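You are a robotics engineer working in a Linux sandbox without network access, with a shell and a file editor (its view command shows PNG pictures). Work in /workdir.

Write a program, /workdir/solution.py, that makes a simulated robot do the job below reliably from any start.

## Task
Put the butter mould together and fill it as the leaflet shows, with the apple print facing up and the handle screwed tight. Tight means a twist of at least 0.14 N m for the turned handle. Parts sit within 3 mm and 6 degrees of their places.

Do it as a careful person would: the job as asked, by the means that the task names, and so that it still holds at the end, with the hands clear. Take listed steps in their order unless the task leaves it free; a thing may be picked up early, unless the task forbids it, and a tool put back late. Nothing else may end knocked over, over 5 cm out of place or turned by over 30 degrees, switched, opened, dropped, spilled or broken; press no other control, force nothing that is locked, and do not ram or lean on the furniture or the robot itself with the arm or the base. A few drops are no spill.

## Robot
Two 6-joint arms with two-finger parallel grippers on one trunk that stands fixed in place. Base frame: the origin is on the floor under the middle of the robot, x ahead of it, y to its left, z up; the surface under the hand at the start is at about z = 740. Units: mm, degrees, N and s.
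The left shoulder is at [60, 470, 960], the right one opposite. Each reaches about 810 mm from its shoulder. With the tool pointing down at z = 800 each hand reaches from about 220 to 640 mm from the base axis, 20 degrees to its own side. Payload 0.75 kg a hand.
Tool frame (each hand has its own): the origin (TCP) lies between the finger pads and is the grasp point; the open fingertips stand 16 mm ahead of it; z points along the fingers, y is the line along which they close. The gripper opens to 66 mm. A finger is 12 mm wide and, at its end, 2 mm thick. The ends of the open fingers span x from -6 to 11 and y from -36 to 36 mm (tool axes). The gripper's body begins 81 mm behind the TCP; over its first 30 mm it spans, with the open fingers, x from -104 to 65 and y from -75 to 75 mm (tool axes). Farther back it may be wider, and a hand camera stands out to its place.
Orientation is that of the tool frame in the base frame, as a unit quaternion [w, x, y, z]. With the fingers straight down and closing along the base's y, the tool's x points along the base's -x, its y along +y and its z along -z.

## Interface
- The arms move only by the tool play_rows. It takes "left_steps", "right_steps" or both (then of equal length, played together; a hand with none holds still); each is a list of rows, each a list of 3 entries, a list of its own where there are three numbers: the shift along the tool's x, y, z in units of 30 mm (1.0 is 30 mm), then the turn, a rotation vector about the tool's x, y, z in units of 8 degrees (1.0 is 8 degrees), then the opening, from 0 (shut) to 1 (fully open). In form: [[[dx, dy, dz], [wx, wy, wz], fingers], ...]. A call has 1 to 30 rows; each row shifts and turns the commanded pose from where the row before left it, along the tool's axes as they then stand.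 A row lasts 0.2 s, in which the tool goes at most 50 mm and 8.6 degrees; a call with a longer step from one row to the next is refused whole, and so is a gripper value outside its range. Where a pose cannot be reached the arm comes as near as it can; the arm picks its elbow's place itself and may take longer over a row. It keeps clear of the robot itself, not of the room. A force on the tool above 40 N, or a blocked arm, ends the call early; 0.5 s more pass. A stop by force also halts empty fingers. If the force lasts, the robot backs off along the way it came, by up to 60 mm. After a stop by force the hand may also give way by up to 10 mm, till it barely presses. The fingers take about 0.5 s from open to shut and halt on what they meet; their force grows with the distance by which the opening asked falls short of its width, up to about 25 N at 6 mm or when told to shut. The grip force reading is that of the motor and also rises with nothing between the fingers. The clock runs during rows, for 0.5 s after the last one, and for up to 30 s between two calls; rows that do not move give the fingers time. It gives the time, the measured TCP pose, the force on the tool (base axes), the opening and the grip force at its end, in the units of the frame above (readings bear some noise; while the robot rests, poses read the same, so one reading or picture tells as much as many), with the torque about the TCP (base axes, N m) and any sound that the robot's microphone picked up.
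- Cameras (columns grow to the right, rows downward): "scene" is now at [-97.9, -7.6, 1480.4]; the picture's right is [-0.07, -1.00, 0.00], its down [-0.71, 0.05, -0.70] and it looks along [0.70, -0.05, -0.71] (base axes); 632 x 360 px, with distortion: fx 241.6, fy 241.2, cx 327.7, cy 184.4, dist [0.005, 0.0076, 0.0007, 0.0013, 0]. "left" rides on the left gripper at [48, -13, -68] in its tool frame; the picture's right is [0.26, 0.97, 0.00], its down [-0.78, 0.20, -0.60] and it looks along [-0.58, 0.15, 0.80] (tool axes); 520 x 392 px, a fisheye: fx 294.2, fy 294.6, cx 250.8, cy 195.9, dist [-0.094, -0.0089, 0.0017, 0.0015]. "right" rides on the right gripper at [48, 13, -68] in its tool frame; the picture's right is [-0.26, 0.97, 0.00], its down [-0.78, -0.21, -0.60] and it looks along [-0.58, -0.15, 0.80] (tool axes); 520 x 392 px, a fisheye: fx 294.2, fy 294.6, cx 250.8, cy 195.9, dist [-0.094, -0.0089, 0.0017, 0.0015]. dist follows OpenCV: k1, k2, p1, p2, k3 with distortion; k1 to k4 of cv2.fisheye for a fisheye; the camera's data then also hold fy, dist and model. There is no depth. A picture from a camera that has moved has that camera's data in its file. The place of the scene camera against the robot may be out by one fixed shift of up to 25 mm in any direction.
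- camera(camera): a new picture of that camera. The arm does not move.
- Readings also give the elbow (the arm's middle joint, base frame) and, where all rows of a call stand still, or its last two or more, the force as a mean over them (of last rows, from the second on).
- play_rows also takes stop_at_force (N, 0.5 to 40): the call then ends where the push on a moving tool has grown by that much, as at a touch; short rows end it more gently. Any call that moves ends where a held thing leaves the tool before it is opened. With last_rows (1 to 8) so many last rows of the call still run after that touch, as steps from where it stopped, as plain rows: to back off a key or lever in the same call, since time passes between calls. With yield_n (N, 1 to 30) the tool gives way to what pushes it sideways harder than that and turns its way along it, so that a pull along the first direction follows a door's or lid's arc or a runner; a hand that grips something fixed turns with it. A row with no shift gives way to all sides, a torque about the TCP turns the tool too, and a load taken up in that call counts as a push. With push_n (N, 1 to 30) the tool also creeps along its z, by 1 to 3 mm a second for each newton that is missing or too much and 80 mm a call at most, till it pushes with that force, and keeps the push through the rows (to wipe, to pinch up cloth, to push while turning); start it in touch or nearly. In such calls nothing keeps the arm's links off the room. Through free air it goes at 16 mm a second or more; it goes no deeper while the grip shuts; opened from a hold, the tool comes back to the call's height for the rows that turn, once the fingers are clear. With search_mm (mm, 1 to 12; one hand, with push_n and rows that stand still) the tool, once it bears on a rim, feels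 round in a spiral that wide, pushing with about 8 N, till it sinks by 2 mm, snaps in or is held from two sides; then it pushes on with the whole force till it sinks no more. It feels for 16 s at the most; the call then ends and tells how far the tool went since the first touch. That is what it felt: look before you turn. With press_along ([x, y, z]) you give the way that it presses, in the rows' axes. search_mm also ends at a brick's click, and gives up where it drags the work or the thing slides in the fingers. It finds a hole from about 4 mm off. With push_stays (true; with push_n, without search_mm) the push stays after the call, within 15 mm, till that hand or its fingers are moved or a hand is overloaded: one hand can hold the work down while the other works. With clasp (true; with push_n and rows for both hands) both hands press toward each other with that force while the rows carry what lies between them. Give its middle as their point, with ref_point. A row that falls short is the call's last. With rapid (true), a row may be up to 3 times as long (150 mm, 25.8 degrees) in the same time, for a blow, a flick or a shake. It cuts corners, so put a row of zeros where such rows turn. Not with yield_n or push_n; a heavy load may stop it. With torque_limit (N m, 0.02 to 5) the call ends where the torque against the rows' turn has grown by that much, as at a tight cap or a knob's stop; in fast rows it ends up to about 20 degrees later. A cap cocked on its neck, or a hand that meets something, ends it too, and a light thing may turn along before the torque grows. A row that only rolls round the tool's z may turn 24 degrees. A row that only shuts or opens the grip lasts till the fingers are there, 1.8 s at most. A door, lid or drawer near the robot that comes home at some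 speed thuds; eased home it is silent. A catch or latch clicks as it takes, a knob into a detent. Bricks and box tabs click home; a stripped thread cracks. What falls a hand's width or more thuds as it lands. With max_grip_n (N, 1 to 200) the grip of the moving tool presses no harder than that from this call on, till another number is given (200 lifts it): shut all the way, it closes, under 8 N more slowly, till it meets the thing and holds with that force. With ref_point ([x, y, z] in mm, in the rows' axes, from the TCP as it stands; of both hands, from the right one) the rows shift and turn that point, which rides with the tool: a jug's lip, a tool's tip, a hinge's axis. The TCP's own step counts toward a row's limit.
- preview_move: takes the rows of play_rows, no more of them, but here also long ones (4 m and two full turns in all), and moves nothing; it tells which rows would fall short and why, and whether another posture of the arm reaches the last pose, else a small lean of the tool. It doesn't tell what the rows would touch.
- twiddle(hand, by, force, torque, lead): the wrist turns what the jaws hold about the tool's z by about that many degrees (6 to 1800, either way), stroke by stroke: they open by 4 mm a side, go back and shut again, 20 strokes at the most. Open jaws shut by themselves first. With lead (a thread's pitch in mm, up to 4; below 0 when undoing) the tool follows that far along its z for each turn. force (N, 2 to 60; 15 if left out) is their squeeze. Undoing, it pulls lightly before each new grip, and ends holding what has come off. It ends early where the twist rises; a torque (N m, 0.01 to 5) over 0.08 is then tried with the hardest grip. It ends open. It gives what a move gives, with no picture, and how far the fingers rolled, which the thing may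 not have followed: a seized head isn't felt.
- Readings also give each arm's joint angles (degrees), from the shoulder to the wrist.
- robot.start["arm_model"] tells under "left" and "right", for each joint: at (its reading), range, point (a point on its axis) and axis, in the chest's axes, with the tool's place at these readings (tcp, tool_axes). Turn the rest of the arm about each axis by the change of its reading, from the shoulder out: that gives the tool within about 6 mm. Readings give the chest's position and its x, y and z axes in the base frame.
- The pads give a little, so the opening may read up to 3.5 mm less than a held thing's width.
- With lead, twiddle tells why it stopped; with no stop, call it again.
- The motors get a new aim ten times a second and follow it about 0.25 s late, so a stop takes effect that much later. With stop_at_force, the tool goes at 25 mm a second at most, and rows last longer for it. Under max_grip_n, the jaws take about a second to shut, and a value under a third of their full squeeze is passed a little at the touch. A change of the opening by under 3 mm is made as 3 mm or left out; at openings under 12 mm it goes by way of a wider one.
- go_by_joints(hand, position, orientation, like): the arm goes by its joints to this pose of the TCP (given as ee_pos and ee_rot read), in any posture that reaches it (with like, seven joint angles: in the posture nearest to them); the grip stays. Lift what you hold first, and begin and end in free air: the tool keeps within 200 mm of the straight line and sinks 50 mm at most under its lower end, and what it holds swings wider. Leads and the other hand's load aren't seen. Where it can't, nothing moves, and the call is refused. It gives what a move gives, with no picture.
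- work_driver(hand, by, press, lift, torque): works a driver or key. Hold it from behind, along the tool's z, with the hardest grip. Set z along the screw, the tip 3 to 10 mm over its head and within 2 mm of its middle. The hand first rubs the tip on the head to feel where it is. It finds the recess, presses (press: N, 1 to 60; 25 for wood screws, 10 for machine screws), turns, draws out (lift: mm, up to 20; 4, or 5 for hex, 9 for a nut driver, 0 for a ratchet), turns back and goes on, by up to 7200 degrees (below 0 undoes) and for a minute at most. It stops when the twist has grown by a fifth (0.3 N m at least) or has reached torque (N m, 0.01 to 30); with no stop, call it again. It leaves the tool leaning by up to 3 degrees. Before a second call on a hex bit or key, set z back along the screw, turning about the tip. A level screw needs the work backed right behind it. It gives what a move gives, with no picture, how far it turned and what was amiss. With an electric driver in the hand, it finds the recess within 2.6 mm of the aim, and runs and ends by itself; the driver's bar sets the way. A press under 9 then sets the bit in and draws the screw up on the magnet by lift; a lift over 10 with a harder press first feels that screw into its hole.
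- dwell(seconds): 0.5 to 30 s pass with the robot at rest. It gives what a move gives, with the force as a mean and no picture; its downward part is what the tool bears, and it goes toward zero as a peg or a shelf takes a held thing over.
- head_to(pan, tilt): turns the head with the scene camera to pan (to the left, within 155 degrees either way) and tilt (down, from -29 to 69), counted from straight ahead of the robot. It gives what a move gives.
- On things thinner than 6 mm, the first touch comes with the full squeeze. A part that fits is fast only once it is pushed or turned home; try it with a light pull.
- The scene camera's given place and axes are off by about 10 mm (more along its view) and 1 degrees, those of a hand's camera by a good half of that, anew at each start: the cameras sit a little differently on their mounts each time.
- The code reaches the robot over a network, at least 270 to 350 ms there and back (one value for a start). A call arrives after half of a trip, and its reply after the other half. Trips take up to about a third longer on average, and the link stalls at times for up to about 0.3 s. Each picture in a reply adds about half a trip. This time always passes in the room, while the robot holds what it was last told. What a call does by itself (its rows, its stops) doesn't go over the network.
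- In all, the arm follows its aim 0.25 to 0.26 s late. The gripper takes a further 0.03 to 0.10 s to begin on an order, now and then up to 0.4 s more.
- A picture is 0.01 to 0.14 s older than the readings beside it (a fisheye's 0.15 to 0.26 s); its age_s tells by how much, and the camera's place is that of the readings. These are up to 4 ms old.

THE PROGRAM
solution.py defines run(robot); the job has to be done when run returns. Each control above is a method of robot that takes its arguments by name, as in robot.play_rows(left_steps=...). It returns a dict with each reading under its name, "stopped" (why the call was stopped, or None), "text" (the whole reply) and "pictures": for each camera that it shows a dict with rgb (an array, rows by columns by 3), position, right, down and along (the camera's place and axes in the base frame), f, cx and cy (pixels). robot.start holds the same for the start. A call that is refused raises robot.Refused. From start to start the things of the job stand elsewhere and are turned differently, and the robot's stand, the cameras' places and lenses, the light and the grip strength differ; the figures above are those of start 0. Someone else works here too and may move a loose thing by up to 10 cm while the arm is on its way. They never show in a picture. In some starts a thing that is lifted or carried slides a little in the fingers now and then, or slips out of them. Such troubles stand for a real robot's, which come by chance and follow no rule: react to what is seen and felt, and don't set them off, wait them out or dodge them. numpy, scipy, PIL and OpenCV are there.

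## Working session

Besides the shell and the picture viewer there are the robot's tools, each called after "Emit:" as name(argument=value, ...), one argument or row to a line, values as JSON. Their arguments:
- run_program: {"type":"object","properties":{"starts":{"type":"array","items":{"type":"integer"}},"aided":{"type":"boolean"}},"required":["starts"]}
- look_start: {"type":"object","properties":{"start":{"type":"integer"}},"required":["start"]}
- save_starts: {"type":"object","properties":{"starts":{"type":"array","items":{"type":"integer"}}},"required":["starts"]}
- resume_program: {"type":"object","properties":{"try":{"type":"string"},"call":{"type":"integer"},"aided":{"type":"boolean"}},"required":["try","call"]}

Start 0 reads:
clock: 0.0
left_ee_pos: [281.1, 64.6, 1073.2]
left_ee_rot: [-0.004, 0.002, 1.0, 0.007]
left_force: [0.5, 0.1, -0.7]
left_wrist_torque: [0.01, 0.04, 0.0]
left_gripper_width: 65.9
left_gripper_force: 0.0
left_joint angles: [61.4, 22.8, 0.0, 55.8, 0.1, 102.4, 61.1]
left_elbow: [141.9, 320.0, 1213.0]
right_ee_pos: [402.9, -235.6, 1026.2]
right_ee_rot: [-0.006, -0.002, 1.0, -0.004]
right_force: [-0.3, 0.1, 0.2]
right_wrist_torque: [-0.05, 0.01, -0.02]
right_gripper_width: 65.9
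right_gripper_force: 0.0
right_joint angles: [34.4, 11.6, 0.0, 81.4, 0.0, 87.9, 34.1]
right_elbow: [158.0, -403.1, 1242.0]
chest position: [0.0, 0.0, 960.1]
chest axes: [[1.0, 0.0, 0.0], [0.0, 1.0, 0.0], [0.0, 0.0, 1.0]]
head pan, tilt: [-4.0, 45.2]
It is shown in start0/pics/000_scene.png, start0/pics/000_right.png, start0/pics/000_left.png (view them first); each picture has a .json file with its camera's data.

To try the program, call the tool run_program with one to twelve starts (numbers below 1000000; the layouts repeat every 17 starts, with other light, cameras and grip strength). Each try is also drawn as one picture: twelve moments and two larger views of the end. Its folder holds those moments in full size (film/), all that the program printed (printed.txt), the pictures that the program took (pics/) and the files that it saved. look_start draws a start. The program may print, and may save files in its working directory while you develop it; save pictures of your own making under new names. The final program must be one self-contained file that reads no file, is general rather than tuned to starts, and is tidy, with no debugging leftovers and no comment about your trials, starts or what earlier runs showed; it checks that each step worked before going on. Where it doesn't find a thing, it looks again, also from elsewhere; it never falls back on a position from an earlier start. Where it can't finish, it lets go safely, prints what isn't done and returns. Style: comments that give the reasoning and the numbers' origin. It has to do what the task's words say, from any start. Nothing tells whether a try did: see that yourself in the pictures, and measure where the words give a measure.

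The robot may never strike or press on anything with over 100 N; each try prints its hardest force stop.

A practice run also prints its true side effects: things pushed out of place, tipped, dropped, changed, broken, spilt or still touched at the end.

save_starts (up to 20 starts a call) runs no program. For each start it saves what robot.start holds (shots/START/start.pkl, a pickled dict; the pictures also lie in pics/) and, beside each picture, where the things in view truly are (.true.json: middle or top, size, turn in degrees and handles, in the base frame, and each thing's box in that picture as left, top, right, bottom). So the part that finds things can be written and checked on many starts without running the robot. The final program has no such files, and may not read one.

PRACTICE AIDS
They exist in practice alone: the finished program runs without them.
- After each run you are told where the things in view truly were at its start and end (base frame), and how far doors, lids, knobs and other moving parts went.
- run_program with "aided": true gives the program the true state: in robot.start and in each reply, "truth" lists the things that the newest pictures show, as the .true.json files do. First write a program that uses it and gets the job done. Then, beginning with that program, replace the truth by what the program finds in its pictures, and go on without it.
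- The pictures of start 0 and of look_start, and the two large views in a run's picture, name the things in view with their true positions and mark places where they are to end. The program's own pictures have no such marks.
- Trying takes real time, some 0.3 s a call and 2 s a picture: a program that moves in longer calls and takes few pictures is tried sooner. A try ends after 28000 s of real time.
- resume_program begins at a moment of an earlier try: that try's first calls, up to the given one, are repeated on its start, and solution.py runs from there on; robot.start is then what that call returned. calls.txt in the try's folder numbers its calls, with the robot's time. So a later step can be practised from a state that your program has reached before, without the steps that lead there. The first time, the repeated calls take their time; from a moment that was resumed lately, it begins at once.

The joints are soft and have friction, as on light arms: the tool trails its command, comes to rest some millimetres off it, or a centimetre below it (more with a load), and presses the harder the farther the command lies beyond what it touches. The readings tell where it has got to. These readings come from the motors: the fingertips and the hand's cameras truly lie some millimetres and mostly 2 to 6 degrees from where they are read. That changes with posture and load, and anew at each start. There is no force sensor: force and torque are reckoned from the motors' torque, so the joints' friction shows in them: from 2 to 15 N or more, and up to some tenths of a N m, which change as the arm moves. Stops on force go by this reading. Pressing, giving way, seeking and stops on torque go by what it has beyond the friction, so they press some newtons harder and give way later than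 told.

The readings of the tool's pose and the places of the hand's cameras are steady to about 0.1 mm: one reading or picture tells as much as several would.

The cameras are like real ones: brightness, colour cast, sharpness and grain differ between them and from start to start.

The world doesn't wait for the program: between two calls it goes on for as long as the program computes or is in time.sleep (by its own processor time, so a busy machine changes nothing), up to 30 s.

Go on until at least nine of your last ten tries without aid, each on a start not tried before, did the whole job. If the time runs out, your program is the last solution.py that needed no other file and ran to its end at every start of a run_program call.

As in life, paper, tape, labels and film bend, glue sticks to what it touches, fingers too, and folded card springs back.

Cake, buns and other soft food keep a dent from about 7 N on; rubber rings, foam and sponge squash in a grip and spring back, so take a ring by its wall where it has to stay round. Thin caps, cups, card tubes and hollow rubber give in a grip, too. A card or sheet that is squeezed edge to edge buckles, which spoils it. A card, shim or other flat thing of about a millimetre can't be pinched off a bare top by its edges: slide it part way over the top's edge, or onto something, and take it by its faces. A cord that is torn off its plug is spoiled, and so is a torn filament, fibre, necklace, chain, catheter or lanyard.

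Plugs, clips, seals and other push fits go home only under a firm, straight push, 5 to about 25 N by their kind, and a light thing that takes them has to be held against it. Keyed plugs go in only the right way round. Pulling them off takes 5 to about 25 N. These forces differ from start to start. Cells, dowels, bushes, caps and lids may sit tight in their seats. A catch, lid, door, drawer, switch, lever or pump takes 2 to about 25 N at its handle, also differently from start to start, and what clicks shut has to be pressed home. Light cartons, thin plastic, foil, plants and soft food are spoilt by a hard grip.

```bash
cd /workdir; ls -laR . | head -50; cat start0/pics/*.json; nproc; free -g
```

```text
.:
total 16
drwxr-xr-x  4 agent agent 4096 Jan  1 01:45 .
drwxr-xr-x 22 root  root  4096 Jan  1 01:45 ..
drwxr-xr-x  2 agent agent 4096 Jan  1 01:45 pics
drwxr-xr-x  3 agent agent 4096 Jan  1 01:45 start0

./pics:
total 8
drwxr-xr-x 2 agent agent 4096 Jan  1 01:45 .
drwxr-xr-x 4 agent agent 4096 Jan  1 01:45 ..

./start0:
total 12
drwxr-xr-x 3 agent agent 4096 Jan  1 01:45 .
drwxr-xr-x 4 agent agent 4096 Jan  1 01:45 ..
drwxr-xr-x 2 agent agent 4096 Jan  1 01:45 pics

./start0/pics:
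total 940
drwxr-xr-x 2 agent agent   4096 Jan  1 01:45 .
drwxr-xr-x 3 agent agent   4096 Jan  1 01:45 ..
-rw-r--r-- 1 agent agent    270 Jan  1  1970 000_left.json
-rw-r--r-- 1 agent agent 310105 Jan  1  1970 000_left.png
-rw-r--r-- 1 agent agent    273 Jan  1  1970 000_right.json
-rw-r--r-- 1 agent agent 258774 Jan  1  1970 000_right.png
-rw-r--r-- 1 agent agent    268 Jan  1  1970 000_scene.json
-rw-r--r-- 1 agent agent 365415 Jan  1  1970 000_scene.png
{"position": [233.5, 50.2, 1141.0], "right": [-0.2533, 0.9672, 0.0164], "down": [0.7814, 0.1945, 0.5928], "along": [0.5702, 0.163, -0.8051], "f": 294.2, "cx": 250.8, "cy": 195.9, "fy": 294.6, "dist": [-0.094, -0.0089, 0.0017, 0.0015], "model": "fisheye", "age_s": 0.211}{"position": [356.9, -222.2, 1095.3], "right": [0.252, 0.9677, -0.0114], "down": [0.7836, -0.1971, 0.5891], "along": [0.5678, -0.1574, -0.808], "f": 294.2, "cx": 250.8, "cy": 195.9, "fy": 294.6, "dist": [-0.094, -0.0089, 0.0017, 0.0015], "model": "fisheye", "age_s": 0.177}{"position": [-97.9, -7.6, 1480.4], "right": [-0.069, -0.9976, 0.0], "down": [-0.7075, 0.049, -0.705], "along": [0.7033, -0.0487, -0.7092], "f": 241.6, "cx": 327.7, "cy": 184.4, "fy": 241.2, "dist": [0.005, 0.0076, 0.0007, 0.0013, 0], "model": "radial", "age_s": 0.03}2
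               total        used        free      shared  buff/cache   available
Mem:               3           0           3           0           0           3
Swap:              0           0           0
```

View /workdir/start0/pics/000_scene.png

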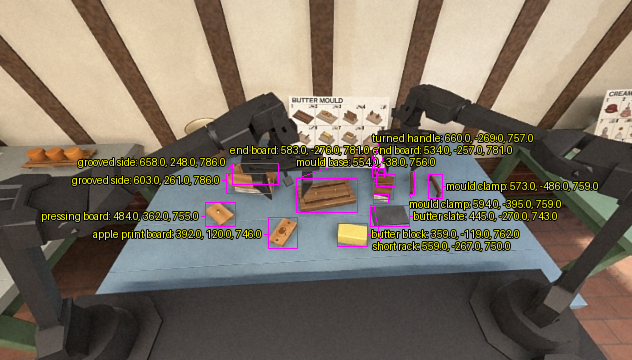

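View /workdir/start0/pics/000_right.png

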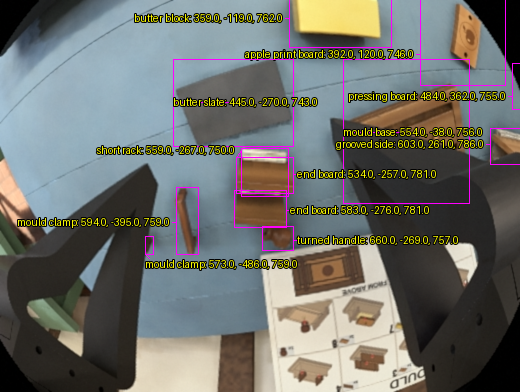

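View /workdir/start0/pics/000_left.png

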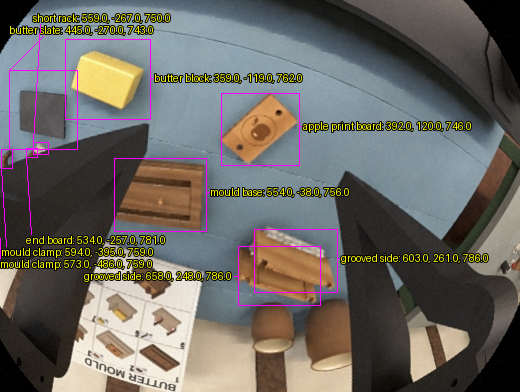

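Emit:
save_starts(
  starts=[0,1,2,3,4,5,6,7,8,9,10,11,12,13,14,15,16],
)

```text
shots/0: start.pkl, pics/000_scene.true.json, pics/000_right.true.json, pics/000_left.true.json
shots/1: start.pkl, pics/000_scene.true.json, pics/000_right.true.json, pics/000_left.true.json
shots/2: start.pkl, pics/000_scene.true.json, pics/000_right.true.json, pics/000_left.true.json
shots/3: start.pkl, pics/000_scene.true.json, pics/000_right.true.json, pics/000_left.true.json
shots/4: start.pkl, pics/000_scene.true.json, pics/000_right.true.json, pics/000_left.true.json
shots/5: start.pkl, pics/000_scene.true.json, pics/000_right.true.json, pics/000_left.true.json
shots/6: start.pkl, pics/000_scene.true.json, pics/000_right.true.json, pics/000_left.true.json
shots/7: start.pkl, pics/000_scene.true.json, pics/000_right.true.json, pics/000_left.true.json
shots/8: start.pkl, pics/000_scene.true.json, pics/000_right.true.json, pics/000_left.true.json
shots/9: start.pkl, pics/000_scene.true.json, pics/000_right.true.json, pics/000_left.true.json
shots/10: start.pkl, pics/000_scene.true.json, pics/000_right.true.json, pics/000_left.true.json
shots/11: start.pkl, pics/000_scene.true.json, pics/000_right.true.json, pics/000_left.true.json
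shots/12: start.pkl, pics/000_scene.true.json, pics/000_right.true.json, pics/000_left.true.json
shots/13: start.pkl, pics/000_scene.true.json, pics/000_right.true.json, pics/000_left.true.json
shots/14: start.pkl, pics/000_scene.true.json, pics/000_right.true.json, pics/000_left.true.json
shots/15: start.pkl, pics/000_scene.true.json, pics/000_right.true.json, pics/000_left.true.json
shots/16: start.pkl, pics/000_scene.true.json, pics/000_right.true.json, pics/000_left.true.json
```

Emit:
look_start(
  start=1,
)

```text
clock: 0.0
left_ee_pos: [321.9, 146.3, 1027.9]
left_ee_rot: [-0.005, 0.002, 1.0, 0.006]
left_force: [-0.1, -0.4, -0.1]
left_wrist_torque: [0.02, 0.01, -0.02]
left_gripper_width: 66.0
left_gripper_force: 0.1
left_joint angles: [51.0, 11.9, 0.0, 80.8, 0.0, 88.3, 50.8]
left_elbow: [135.0, 377.0, 1240.9]
right_ee_pos: [312.2, -164.3, 1067.7]
right_ee_rot: [-0.006, -0.002, 1.0, -0.004]
right_force: [-0.2, 0.1, 0.1]
right_wrist_torque: [0.02, -0.02, 0.0]
right_gripper_width: 66.0
right_gripper_force: 0.1
right_joint angles: [50.4, 7.8, 0.0, 78.7, 0.2, 94.4, 50.1]
right_elbow: [124.0, -393.0, 1249.1]
chest position: [-0.1, 0.0, 960.0]
chest axes: [[1.0, -0.0002, 0.0], [0.0002, 1.0, 0.0], [0.0, 0.0, 1.0]]
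head pan, tilt: [16.9, 59.5]
pictures: runs/002_start1/pics/000_scene.png, runs/002_start1/pics/000_right.png, runs/002_start1/pics/000_left.png
```

```bash
cd /workdir; cat shots/0/pics/000_scene.true.json; echo; python -c "
import pickle
s=pickle.load(open('shots/0/start.pkl','rb'))
for k,v in s.items():
    if k!='pictures': print(k, v)
for k,v in s['pictures'].items(): print(k, {a:(b if a!='rgb' else b.shape) for a,b in v.items()})
"; python -V; pip list 2>/dev/null
```

```text
{"time_s": 0.0, "things": [{"name": "mould base", "centre": [554.0, -38.0, 756.0], "size": [216.0, 124.0, 33.0], "yaw": 99.0, "tilt": 0, "foot_top_z": [740.0, 773.0], "box": [296, 178, 357, 212]}, {"name": "apple print board", "centre": [392.0, 120.0, 746.0], "size": [100.0, 57.0, 12.0], "yaw": 152.0, "tilt": 0, "foot_top_z": [740.0, 752.0], "box": [268, 217, 297, 248]}, {"name": "grooved side", "centre": [603.0, 261.0, 786.0], "size": [176.0, 12.0, 76.0], "yaw": -103.0, "tilt": 0, "foot_top_z": [748.0, 824.0], "box": [226, 173, 273, 193]}, {"name": "end board", "centre": [534.0, -257.0, 781.0], "size": [10.0, 66.0, 66.0], "yaw": -22.0, "tilt": 0, "foot_top_z": [748.0, 814.0], "box": [373, 183, 393, 199]}, {"name": "mould clamp", "centre": [594.0, -395.0, 759.0], "size": [10.0, 104.0, 37.0], "yaw": -104.0, "tilt": 0, "foot_top_z": [740.0, 777.0], "box": [409, 171, 414, 194]}, {"name": "grooved side", "centre": [658.0, 248.0, 786.0], "size": [176.0, 12.0, 76.0], "yaw": 77.0, "tilt": 0, "foot_top_z": [748.0, 824.0], "box": [232, 163, 278, 184]}, {"name": "end board", "centre": [583.0, -276.0, 781.0], "size": [10.0, 66.0, 66.0], "yaw": -22.0, "tilt": 0, "foot_top_z": [748.0, 814.0], "box": [376, 174, 395, 186]}, {"name": "mould clamp", "centre": [573.0, -486.0, 759.0], "size": [10.0, 104.0, 37.0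], "yaw": 89.0, "tilt": 0, "foot_top_z": [740.0, 777.0], "box": [428, 174, 442, 198]}, {"name": "butter block", "centre": [359.0, -119.0, 762.0], "size": [98.0, 54.0, 44.0], "yaw": 78.0, "tilt": 0, "foot_top_z": [740.0, 784.0], "box": [337, 223, 367, 246]}, {"name": "pressing board", "centre": [484.0, 362.0, 755.0], "size": [101.0, 57.0, 30.0], "yaw": -132.0, "tilt": 0, "foot_top_z": [740.0, 770.0], "box": [205, 202, 235, 226]}, {"name": "turned handle", "centre": [660.0, -269.0, 757.0], "size": [34.0, 34.0, 42.0], "yaw": -129.0, "tilt": 90, "foot_top_z": [740.0, 774.0], "box": [372, 168, 384, 177]}, {"name": "butter slate", "centre": [445.0, -270.0, 743.0], "size": [130.0, 84.0, 7.0], "yaw": -90.0, "tilt": 0, "foot_top_z": [740.0, 747.0], "box": [370, 205, 409, 226]}, {"name": "short rack", "centre": [559.0, -267.0, 750.0], "size": [60.0, 82.0, 20.0], "yaw": -112.0, "tilt": 0, "foot_top_z": [740.0, 760.0], "box": [373, 194, 388, 203]}]}
stopped None
text clock: 0.0
left_ee_pos: [281.1, 64.6, 1073.2]
left_ee_rot: [-0.004, 0.002, 1.0, 0.007]
left_force: [0.5, 0.1, -0.7]
left_wrist_torque: [0.01, 0.04, 0.0]
left_gripper_width: 65.9
left_gripper_force: 0.0
left_joint angles: [61.4, 22.8, 0.0, 55.8, 0.1, 102.4, 61.1]
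left_elbow: [141.9, 320.0, 1213.0]
right_ee_pos: [402.9, -235.6, 1026.2]
right_ee_rot: [-0.006, -0.002, 1.0, -0.004]
right_force: [-0.3, 0.1, 0.2]
right_wrist_torque: [-0.05, 0.01, -0.02]
right_gripper_width: 65.9
right_gripper_force: 0.0
right_joint angles: [34.4, 11.6, 0.0, 81.4, 0.0, 87.9, 34.1]
right_elbow: [158.0, -403.1, 1242.0]
chest position: [0.0, 0.0, 960.1]
chest axes: [[1.0, 0.0, 0.0], [0.0, 1.0, 0.0], [0.0, 0.0, 1.0]]
head pan, tilt: [-4.0, 45.2]
clock 0.0
left_ee_pos [281.1, 64.6, 1073.2]
left_ee_rot [-0.004, 0.002, 1.0, 0.007]
left_force [0.5, 0.1, -0.7]
left_wrist_torque [0.01, 0.04, 0.0]
left_gripper_width 65.9
left_gripper_force 0.0
left_joint angles [61.4, 22.8, 0.0, 55.8, 0.1, 102.4, 61.1]
left_elbow [141.9, 320.0, 1213.0]
right_ee_pos [402.9, -235.6, 1026.2]
right_ee_rot [-0.006, -0.002, 1.0, -0.004]
right_force [-0.3, 0.1, 0.2]
right_wrist_torque [-0.05, 0.01, -0.02]
right_gripper_width 65.9
right_gripper_force 0.0
right_joint angles [34.4, 11.6, 0.0, 81.4, 0.0, 87.9, 34.1]
right_elbow [158.0, -403.1, 1242.0]
chest position [0.0, 0.0, 960.1]
chest axes [[1.0, 0.0, 0.0], [0.0, 1.0, 0.0], [0.0, 0.0, 1.0]]
head pan, tilt [-4.0, 45.2]
arm_model {'left': {'at': [61.36, 22.8, 0.0, 55.77, 0.07, 102.42, 61.11], 'range': [[-175.0, 175.0], [-104.0, 70.0], [0.0, 0.0], [2.0, 178.0], [-175.0, 175.0], [-105.0, 126.0], [-175.0, 175.0]], 'point': [[60.0, 470.0, -48.0], [60.0, 470.0, 0.0], [60.0, 470.0, 0.0], [142.0, 319.8, 253.5], [236.0, 147.7, 293.1], [283.0, 61.7, 312.9], [282.0, 63.2, 208.2]], 'axis': [[0.0, 0.0, -1.0], [0.8776, 0.4793, 0.0], [0.0, 0.0, 0.0], [0.8776, 0.4793, 0.0], [-0.4698, 0.8602, -0.1982], [0.8778, 0.4791, -0.0012], [0.0093, -0.0146, 0.9999]], 'slides': [False, False, False, False, False, False, False], 'tcp': [281.2, 64.6, 113.2], 'tool_axes':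 [[-1.0, 0.0037, 0.0085], [0.0038, 0.9999, 0.0145], [-0.0085, 0.0146, -0.9999]]}, 'right': {'at': [34.37, 11.63, 0.0, 81.39, -0.01, 87.87, 34.15], 'range': [[-175.0, 175.0], [-104.0, 70.0], [0.0, 0.0], [2.0, 178.0], [-175.0, 175.0], [-105.0, 126.0], [-175.0, 175.0]], 'point': [[60.0, -470.0, -48.1], [60.0, -470.0, 0.0], [60.0, -470.0, 0.0], [158.1, -402.9, 281.8], [322.9, -290.2, 271.3], [405.3, -233.8, 266.0], [404.0, -234.7, 161.3]], 'axis': [[0.0, 0.0, 1.0], [-0.5646, 0.8254, 0.0], [0.0, 0.0, 0.0], [-0.5646, 0.8254, 0.0], [0.8243, 0.5638, -0.0527], [-0.5646, 0.8254, -0.0002], [-0.0127, -0.0089, -0.9999]], 'slides': [False, False, False, False, False, False, False], 'tcp': [402.9, -235.6, 66.3], 'tool_axes': [[-0.9999, -0.0031, 0.0119], [-0.0032, 1.0, -0.0089], [-0.0119, -0.0089, -0.9999]]}}
scene {'position': array([ -97.9,   -7.6, 1480.4]), 'right': array([-0.069 , -0.9976,  0.    ]), 'down': array([-0.7075,  0.049 , -0.705 ]), 'along': array([ 0.7033, -0.0487, -0.7092]), 'f': 241.6, 'cx': 327.7, 'cy': 184.4, 'fy': 241.2, 'dist': array([0.005 , 0.0076, 0.0007, 0.0013, 0.    ]), 'model': 'radial', 'age_s': 0.03, 'rgb': (360, 632, 3)}
right {'position': array([ 356.9, -222.2, 1095.3]), 'right': array([ 0.252 ,  0.9677, -0.0114]), 'down': array([ 0.7836, -0.1971,  0.5891]), 'along': array([ 0.5678, -0.1574, -0.808 ]), 'f': 294.2, 'cx': 250.8, 'cy': 195.9, 'fy': 294.6, 'dist': array([-0.094 , -0.0089,  0.0017,  0.0015]), 'model': 'fisheye', 'age_s': 0.177, 'rgb': (392, 520, 3)}
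left {'position': array([ 233.5,   50.2, 1141. ]), 'right': array([-0.2533,  0.9672,  0.0164]), 'down': array([0.7814, 0.1945, 0.5928]), 'along': array([ 0.5702,  0.163 , -0.8051]), 'f': 294.2, 'cx': 250.8, 'cy': 195.9, 'fy': 294.6, 'dist': array([-0.094 , -0.0089,  0.0017,  0.0015]), 'model': 'fisheye', 'age_s': 0.211, 'rgb': (392, 520, 3)}
Python 3.13.15
```

View /workdir/runs/002_start1/pics/000_scene.png

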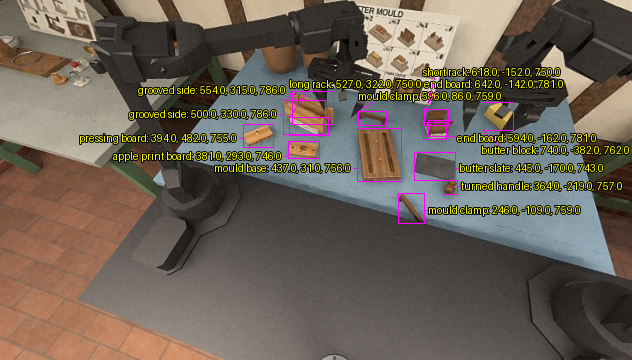

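```bash
cd /workdir; mkdir -p tmp; python -c "
import pickle,cv2,numpy as np
ims=[]
for s in range(17):
    d=pickle.load(open(f'shots/{s}/start.pkl','rb'))
    im=d['pictures']['scene']['rgb'][:,:,::-1].copy()
    cv2.putText(im,str(s),(5,20),0,0.7,(0,0,255),2)
    ims.append(im); print(s,im.shape,d['head pan, tilt'],d['pictures']['scene']['position'],d['pictures']['scene']['f'],d['pictures']['left']['f'],d['pictures']['left']['rgb'].shape, d['left_ee_pos'],d['right_ee_pos'],d['chest position'])
ims.append(ims[0]*0)
for k in range(2):
    cv2.imwrite(f'tmp/m{k}.png',np.vstack([np.hstack(ims[k*9+i*3:k*9+i*3+3]) for i in range(3)]))
"
```

```text
0 (360, 632, 3) [-4.0, 45.2] [ -97.9   -7.6 1480.4] 241.6 294.2 (392, 520, 3) [281.1, 64.6, 1073.2] [402.9, -235.6, 1026.2] [0.0, 0.0, 960.1]
1 (360, 632, 3) [16.9, 59.5] [-123.3   25.5 1455.5] 240.1 294.2 (392, 520, 3) [321.9, 146.3, 1027.9] [312.2, -164.3, 1067.7] [-0.1, 0.0, 960.0]
2 (360, 632, 3) [8.3, 55.5] [-113.7   13.6 1462. ] 247.4 294.2 (392, 520, 3) [333.0, 117.3, 1013.5] [356.5, -217.0, 1017.6] [-0.2, 0.1, 960.0]
3 (360, 632, 3) [0.8, 62.1] [-1.2400e+02  1.2000e+00  1.4517e+03] 239.0 294.2 (392, 520, 3) [327.1, 131.6, 1050.5] [274.9, -87.4, 1077.4] [-0.1, -0.1, 960.2]
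4 (360, 632, 3) [21.9, 56.5] [-120.9   34.7 1460.3] 231.8 294.2 (392, 520, 3) [335.9, 107.2, 1015.2] [290.1, -750.5, 1039.0] [-0.1, 0.0, 960.2]
5 (360, 632, 3) [6.6, 44.1] [ -96.9   12.8 1482.5] 296.6 294.2 (392, 520, 3) [334.7, 111.3, 1028.9] [379.9, -238.6, 1055.2] [0.1, 0.0, 959.9]
6 (360, 632, 3) [-11.6, 55.6] [-114.7  -18.9 1461.9] 226.3 294.2 (392, 520, 3) [284.7, 46.8, 1052.9] [333.5, -251.8, 1030.4] [0.0, -0.1, 960.1]
7 (360, 632, 3) [-11.8, 42.1] [ -96.1  -23.1 1486.3] 230.1 294.2 (392, 520, 3) [324.4, 719.1, 1064.8] [367.0, -199.1, 1037.0] [-0.1, 0.1, 960.0]
8 (360, 632, 3) [-5.9, 47.5] [-101.3  -11.  1475.9] 250.6 294.2 (392, 520, 3) [343.6, 74.6, 988.8] [314.9, -159.6, 1041.5] [-0.2, 0.1, 959.8]
9 (360, 632, 3) [1.3, 60.7] [-121.5    2.  1453.8] 253.0 294.2 (392, 520, 3) [271.7, 99.4, 1061.9] [320.5, -720.9, 1001.4] [-0.0, -0.0, 960.1]
10 (360, 632, 3) [-8.2, 51.0] [-106.8  -14.4 1469.6] 294.9 294.2 (392, 520, 3) [342.7, 82.6, 1041.1] [358.1, -214.5, 1051.7] [0.0, -0.1, 960.1]
11 (360, 632, 3) [6.2, 58.1] [-117.5    9.7 1457.8] 267.9 294.2 (392, 520, 3) [345.1, 73.9, 1036.5] [446.6, -255.6, 985.5] [-0.1, 0.1, 960.1]
12 (360, 632, 3) [1.9, 48.0] [-101.4    3.5 1475. ] 278.1 294.2 (392, 520, 3) [269.2, 105.9, 1072.6] [362.8, -205.9, 1020.3] [0.0, -0.0, 959.9]
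13 (360, 632, 3) [19.2, 56.7] [-119.7   30.5 1460. ] 274.8 294.2 (392, 520, 3) [277.3, 80.8, 1069.3] [309.1, -171.2, 1072.7] [-0.2, 0.2, 960.0]
14 (360, 632, 3) [-19.2, 50.7] [-110.9  -33.5 1470.3] 220.0 294.2 (392, 520, 3) [283.9, 50.5, 1084.8] [396.3, -324.4, 992.2] [-0.0, 0.0, 960.1]
15 (360, 632, 3) [-11.3, 58.6] [-119.6  -17.4 1457. ] 234.0 294.2 (392, 520, 3) [323.9, 140.1, 1002.3] [330.0, -123.8, 1045.7] [-0.1, -0.1, 960.1]
16 (360, 632, 3) [0.6, 47.8] [-1.0120e+02  1.1000e+00  1.4753e+03] 241.0 294.2 (392, 520, 3) [345.9, 68.1, 1034.8] [364.6, -202.5, 1029.9] [-0.1, -0.0, 960.1]
```

View /workdir/tmp/m0.png

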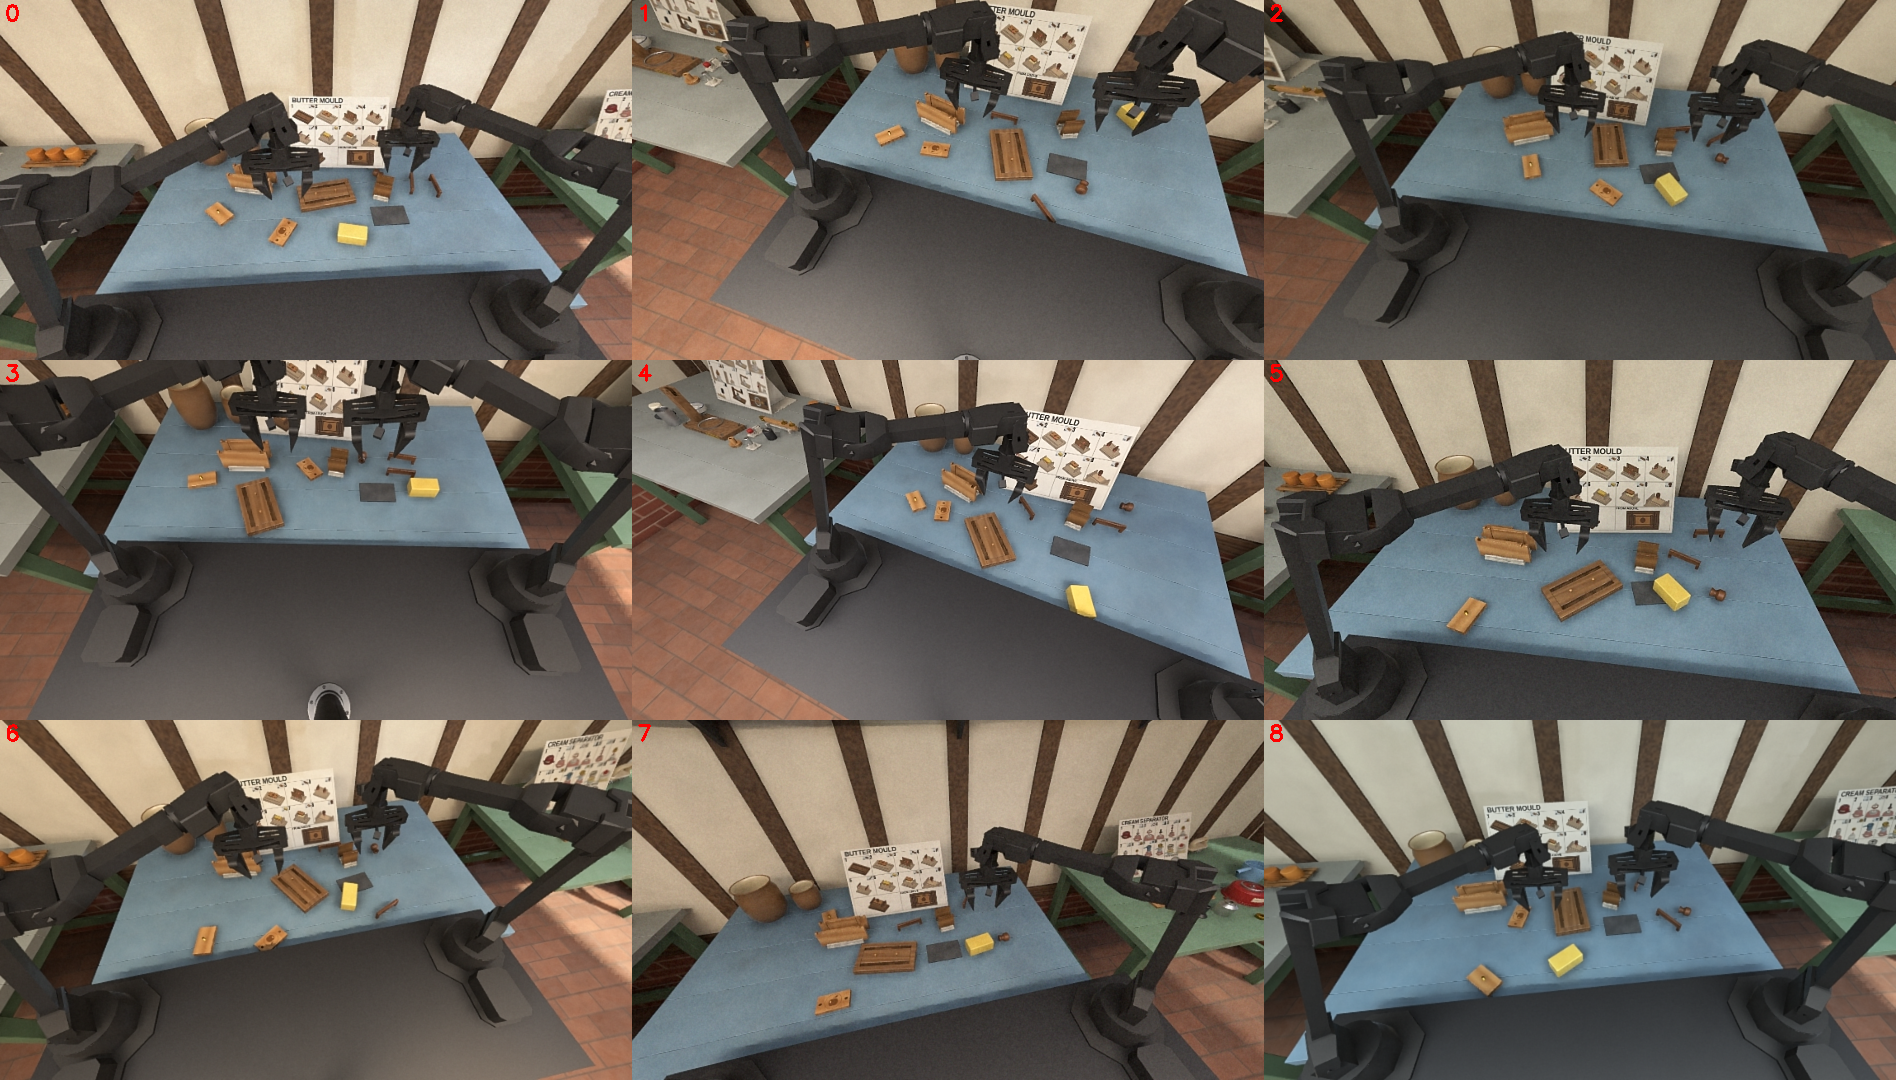

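View /workdir/tmp/m1.png

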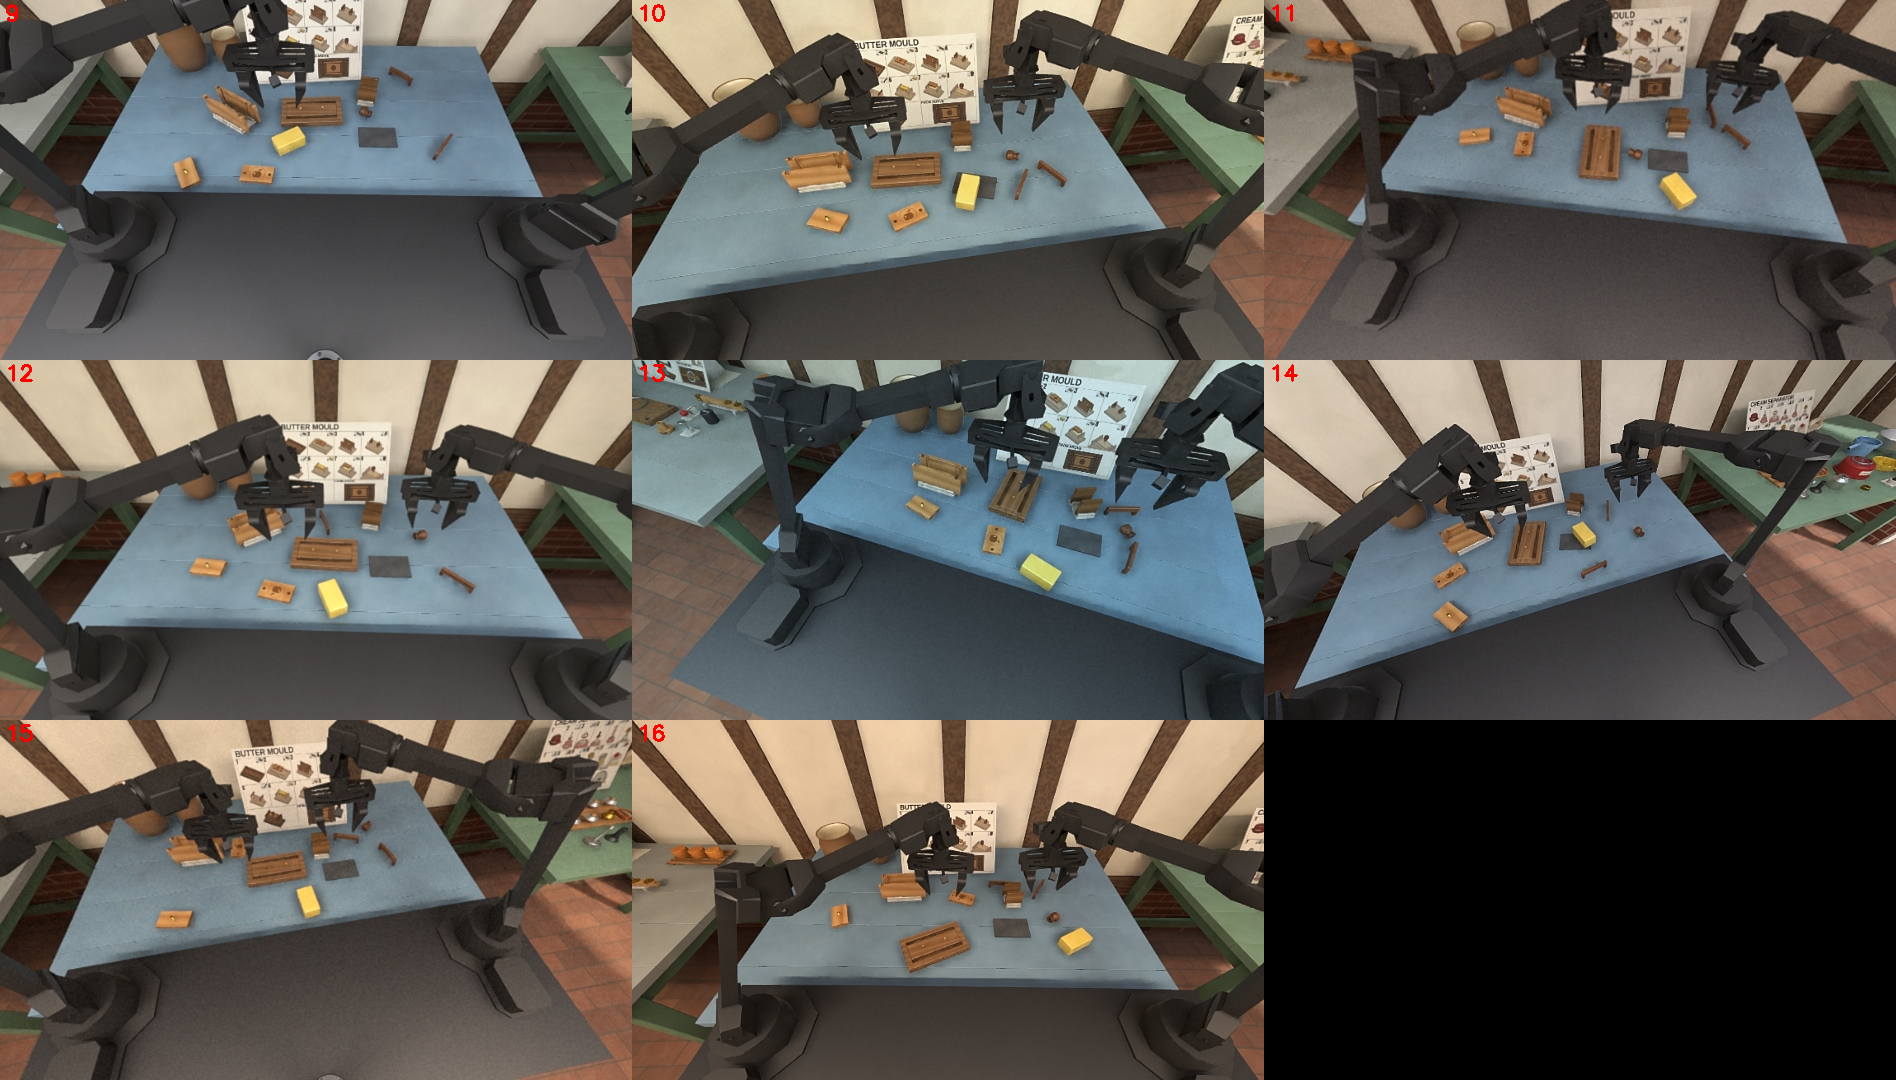

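```bash
cd /workdir; mkdir -p dev; cat > dev/xlib.py <<'EOF'
import numpy as np, pickle, cv2
from scipy.spatial.transform import Rotation as Rot
def quat2R(q): return Rot.from_quat([q[1],q[2],q[3],q[0]]).as_matrix()
def Rz(d): return Rot.from_euler('z',d,degrees=True).as_matrix()
def Ry(d): return Rot.from_euler('y',d,degrees=True).as_matrix()
def Rx(d): return Rot.from_euler('x',d,degrees=True).as_matrix()
DOWN=np.diag([-1.,1,-1])
LOG=[]
class Arm:
    def __init__(s,robot,name):
        s.r=robot;s.n=name;st=robot.start
        s.p=np.array(st[name+'_ee_pos']);s.R=quat2R(st[name+'_ee_rot']);s.g=1.0;s.last=st
    def rows(s,p,R,g=None,step=40,ang=8,n=None):
        g=s.g if g is None else g
        rv=Rot.from_matrix(s.R.T@R).as_rotvec(degrees=True)
        n=n or int(max(1,np.ceil(np.linalg.norm(p-s.p)/step),np.ceil(np.linalg.norm(rv)/ang)))
        out=[];Rc=s.R.copy();d=(np.array(p)-s.p)/n
        for i in range(n):
            out.append([(Rc.T@d/30).tolist(),(rv/n/8).tolist(),g])
            Rc=Rc@Rot.from_rotvec(rv/n,degrees=True).as_matrix()
        s.p=np.array(p,float);s.R=R;s.g=g
        return out
    def go(s,p,R=None,g=None,step=40,ang=8,n=None,tag='',**kw):
        R=s.R if R is None else R
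        rows=s.rows(np.array(p,float),R,g,step,ang,n)
        while rows:
            r=s.r.play_rows(**{s.n+'_steps':rows[:30]},**kw);rows=rows[30:]
        s.last=r
        e=Rot.from_matrix(quat2R(r[s.n+'_ee_rot'])@s.R.T).as_rotvec(degrees=True)
        print(s.n,tag,'t',r['clock'],'cmd',s.p.round(1),'err',(np.array(r[s.n+'_ee_pos'])-s.p).round(1),e.round(1),'F',r[s.n+'_force'],'w',r[s.n+'_gripper_width'],r['stopped'],list(r.get('pictures',{})))
        return r
    def snap(s,tag='',cam=None):
        r=s.r.camera(camera=cam or s.n); r=dict(r); r['tag']=tag; LOG.append(r); return r
def dump():
    pickle.dump(LOG,open('log.pkl','wb'))
EOF
cat dev/xlib.py > solution.py; cat >> solution.py <<'EOF'
def run(robot):
    print([a for a in dir(robot) if not a.startswith('_')])
    A=Arm(robot,'right');L=Arm(robot,'left')
    L.go([300,350,1080],DOWN)
    R=Ry(-42)@DOWN
    r=A.go([480,-150,1000],R); print(r['text'])
    r=A.snap(); print(r['text'], r.keys())
    for z in (980,900,840):
        for y in (-230,-130,-30):
            A.go([640 if z>850 else 600,y,z+(0 if z>850 else 30)],R if z>850 else Ry(-25)@DOWN); A.snap()
    A.go([450,-200,1000],DOWN)
    dump()
EOF
```

```text
(no output)
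```

Emit:
run_program(
  starts=[0],
  aided=true,
)

```text
start 0: the program ran to its end; ended at 27 s after 22 calls; force stops 0; side effects: none; picture: runs/003_start0/film.png
truly, at the start (base frame, mm): mould base middle [554.0, -38.0, 756.0], turned 99.0 degrees; apple print board middle [392.0, 120.0, 746.0], turned 152.0 degrees; grooved side middle [603.0, 261.0, 786.0], turned -103.0 degrees; end board middle [534.0, -257.0, 781.0], turned -22.0 degrees; mould clamp middle [594.0, -395.0, 759.0], turned -104.0 degrees; grooved side middle [658.0, 248.0, 786.0], turned 77.0 degrees; end board middle [583.0, -276.0, 781.0], turned -22.0 degrees; mould clamp middle [573.0, -486.0, 759.0], turned 89.0 degrees; butter block middle [359.0, -119.0, 762.0], turned 78.0 degrees; pressing board middle [484.0, 362.0, 755.0], turned -132.0 degrees; turned handle middle [660.0, -269.0, 757.0], turned -129.0 degrees; butter slate middle [445.0, -270.0, 743.0], turned -90.0 degrees; short rack middle [559.0, -267.0, 750.0], turned -112.0 degrees
truly, at the end (base frame, mm): mould base middle [554.0, -38.0, 756.0], turned 99.0 degrees; apple print board middle [392.0, 120.0, 746.0], turned 152.0 degrees; grooved side middle [603.0, 261.0, 786.0], turned -103.0 degrees; end board middle [534.0, -257.0, 781.0], turned -22.0 degrees; mould clamp middle [594.0, -395.0, 759.0], turned -104.0 degrees; grooved side middle [658.0, 248.0, 786.0], turned 77.0 degrees; end board middle [583.0, -276.0, 781.0], turned -22.0 degrees; mould clamp middle [573.0, -486.0, 759.0], turned 89.0 degrees; butter block middle [359.0, -119.0, 762.0], turned 78.0 degrees; pressing board middle [484.0, 362.0, 755.0], turned -132.0 degrees; turned handle middle [660.0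, -269.0, 757.0], turned -129.0 degrees; butter slate middle [445.0, -270.0, 743.0], turned -90.0 degrees; short rack middle [559.0, -267.0, 750.0], turned -112.0 degrees; leaflet middle [819.0, -108.0, 873.0], turned -94.0 degrees
['Refused', 'start']
left  t 2.4 cmd [ 300.  350. 1080.] err [ 0.8  0.5 -0.6] [-0.2  0.1  0. ] F [6.9, -3.6, 3.4] w 65.9 None []
right  t 4.4 cmd [ 480. -150. 1000.] err [ 1.9 -0.8  4.5] [ 0.5  0.1 -0.6] F [0.7, 1.5, 4.3] w 65.9 None []
clock: 4.4
left_ee_pos: [300.4, 350.7, 1079.2]
left_ee_rot: [-0.001, 0.0, 1.0, -0.002]
left_force: [7.3, -3.5, 4.3]
left_wrist_torque: [0.08, 0.02, 0.05]
left_gripper_width: 65.9
left_gripper_force: 0.1
left_joint angles: [26.2, -17.1, 0.0, 104.3, 0.3, 92.8, 26.1]
left_elbow: [32.0, 484.2, 1264.3]
right_ee_pos: [481.9, -150.8, 1004.5]
right_ee_rot: [0.358, 0.006, 0.934, 0.002]
right_force: [0.7, 1.5, 4.3]
right_wrist_torque: [-0.08, 0.17, -0.15]
right_gripper_width: 65.9
right_gripper_force: 0.1
right_joint angles: [47.9, 16.2, 0.0, 88.9, -39.4, 51.3, 67.4]
right_elbow: [154.0, -365.2, 1231.0]
right joints allow a turn about the tool's z of: [100.0, -240.0]
chest position: [0.0, 0.0, 960.1]
chest axes: [[1.0, 0.0, 0.0], [0.0, 1.0, 0.0], [0.0, 0.0, 1.0]]
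head pan, tilt: [-4.0, 45.2]
taken dict_keys(['stopped', 'text', 'taken', 'truth', 'pictures', 'tag'])
right  t 6.8 cmd [ 640. -230.  980.] err [-0.5 -2.8  0. ] [ 0.1  0.4 -0.5] F [-12.0, -7.2, -2.2] w 65.9 None []
right  t 8.7 cmd [ 640. -130.  980.] err [-2.5  3.  -1.3] [0.  0.5 0. ] F [-15.1, -11.8, -3.3] w 65.9 None []
right  t 10.8 cmd [640. -30. 980.] err [ -1.9 -64.9  -3.5] [-0.3  0.4  0. ] F [0.3, 0.9, 2.0] w 65.9 None []
right  t 13.5 cmd [ 640. -230.  900.] err [  0.6 -70.2 -15.4] [-0.   1.7 -0.5] F [13.7, 5.5, -5.5] w 65.9 None []
right  t 15.5 cmd [ 640. -130.  900.] err [ -5.2 -64.7   0.1] [0.3 0.4 0.4] F [-12.0, -7.2, 0.9] w 65.9 None []
right  t 17.4 cmd [640. -30. 900.] err [ -3.8 -65.6  -0.2] [-0.1  0.3  0.3] F [-14.9, -13.0, 0.0] w 65.9 None []
right  t 20.0 cmd [ 600. -230.  870.] err [ -1.  -68.9 -12.6] [-0.5  1.1 -0.3] F [13.9, 5.7, -3.5] w 65.9 None []
right  t 22.0 cmd [ 600. -130.  870.] err [ -2.9 -65.5   1.2] [0.1 0.2 0.5] F [-13.2, -7.7, 1.0] w 65.9 None []
right  t 24.0 cmd [600. -30. 870.] err [ -1.4 -65.5   0.4] [-0.1  0.2  0.4] F [-15.2, -12.5, -0.2] w 65.9 None []
right  t 26.7 cmd [ 450. -200. 1000.] err [  3.6 -66.4  -5. ] [-0.2  0.1  0. ] F [11.4, 6.8, 1.4] w 65.9 None []
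```

```bash
cd /workdir; ls runs/003_start0 runs/003_start0/pics; cat runs/003_start0/calls.txt; python -c "
import pickle,cv2,numpy as np
L=pickle.load(open('runs/003_start0/log.pkl','rb'))
ims=[cv2.rotate(r['pictures']['right']['rgb'][:,:,::-1],cv2.ROTATE_180) for r in L]
cv2.imwrite('tmp/a.png',np.vstack([np.hstack(ims[1+i*3:4+i*3]) for i in range(3)]))
print(L[1]['truth'])
"
```

```text
runs/003_start0:
calls.txt
film
film.png
log.pkl
pics
printed.txt
solution.py

runs/003_start0/pics:
000_left.json
000_left.png
000_right.json
000_right.png
000_scene.json
000_scene.png
003_right.json
003_right.png
006_right.json
006_right.png
008_right.json
008_right.png
010_right.json
010_right.png
013_right.json
013_right.png
015_right.json
015_right.png
017_right.json
017_right.png
020_right.json
020_right.png
022_right.json
022_right.png
024_right.json
024_right.png
1 2.4 s play_rows
2 4.4 s play_rows
3 4.8 s camera
4 6.8 s play_rows
5 7.1 s camera
6 8.7 s play_rows
7 9.1 s camera
8 10.8 s play_rows
9 11.1 s camera
10 13.5 s play_rows
11 13.8 s camera
12 15.5 s play_rows
13 15.8 s camera
14 17.4 s play_rows
15 17.8 s camera
16 20.0 s play_rows
17 20.4 s camera
18 22.0 s play_rows
19 22.4 s camera
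20 24.0 s play_rows
21 24.3 s camera
22 26.7 s play_rows
[{'name': 'mould base', 'centre': [554.0, -38.0, 756.0], 'size': [216.0, 124.0, 33.0], 'yaw': 99.0, 'tilt': 0, 'foot_top_z': [740.0, 773.0]}, {'name': 'apple print board', 'centre': [392.0, 120.0, 746.0], 'size': [100.0, 57.0, 12.0], 'yaw': 152.0, 'tilt': 0, 'foot_top_z': [740.0, 752.0]}, {'name': 'grooved side', 'centre': [603.0, 261.0, 786.0], 'size': [176.0, 12.0, 76.0], 'yaw': -103.0, 'tilt': 0, 'foot_top_z': [748.0, 824.0]}, {'name': 'end board', 'centre': [534.0, -257.0, 781.0], 'size': [10.0, 66.0, 66.0], 'yaw': -22.0, 'tilt': 0, 'foot_top_z': [748.0, 814.0]}, {'name': 'mould clamp', 'centre': [594.0, -395.0, 759.0], 'size': [10.0, 104.0, 37.0], 'yaw': -104.0, 'tilt': 0, 'foot_top_z': [740.0, 777.0]}, {'name': 'grooved side', 'centre': [658.0, 248.0, 786.0], 'size': [176.0, 12.0, 76.0], 'yaw': 77.0, 'tilt': 0, 'foot_top_z': [748.0, 824.0]}, {'name': 'end board', 'centre': [583.0, -276.0, 781.0], 'size': [10.0, 66.0, 66.0], 'yaw': -22.0, 'tilt': 0, 'foot_top_z': [748.0, 814.0]}, {'name': 'mould clamp', 'centre': [573.0, -486.0, 759.0], 'size': [10.0, 104.0, 37.0], 'yaw': 89.0, 'tilt': 0, 'foot_top_z': [740.0, 777.0]}, {'name': 'butter block', 'centre': [359.0, -119.0, 762.0], 'size': [98.0, 54.0, 44.0], 'yaw': 78.0, 'tilt': 0, 'foot_top_z': [740.0, 784.0]}, {'name': 'pressing board', 'centre': [484.0, 362.0, 755.0], 'size': [101.0, 57.0, 30.0], 'yaw': -132.0, 'tilt': 0, 'foot_top_z': [740.0, 770.0]}, {'name': 'turned handle', 'centre': [660.0, -269.0, 757.0], 'size': [34.0, 34.0, 42.0], 'yaw': -129.0, 'tilt': 90, 'foot_top_z': [740.0, 774.0]}, {'name': 'short rack', 'centre': [559.0, -267.0, 750.0], 'size': [60.0, 82.0, 20.0], 'yaw': -112.0, 'tilt': 0, 'foot_top_z': [740.0, 760.0]}, {'name': 'leaflet', 'centre':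 [819.0, -108.0, 873.0], 'size': [420.0, 193.0, 265.0], 'yaw': -94.0, 'tilt': 0, 'foot_top_z': [740.0, 1005.0]}, {'name': 'butter slate', 'centre': [445.0, -270.0, 743.0], 'size': [130.0, 84.0, 7.0], 'yaw': -90.0, 'tilt': 0, 'foot_top_z': [740.0, 747.0]}]
```

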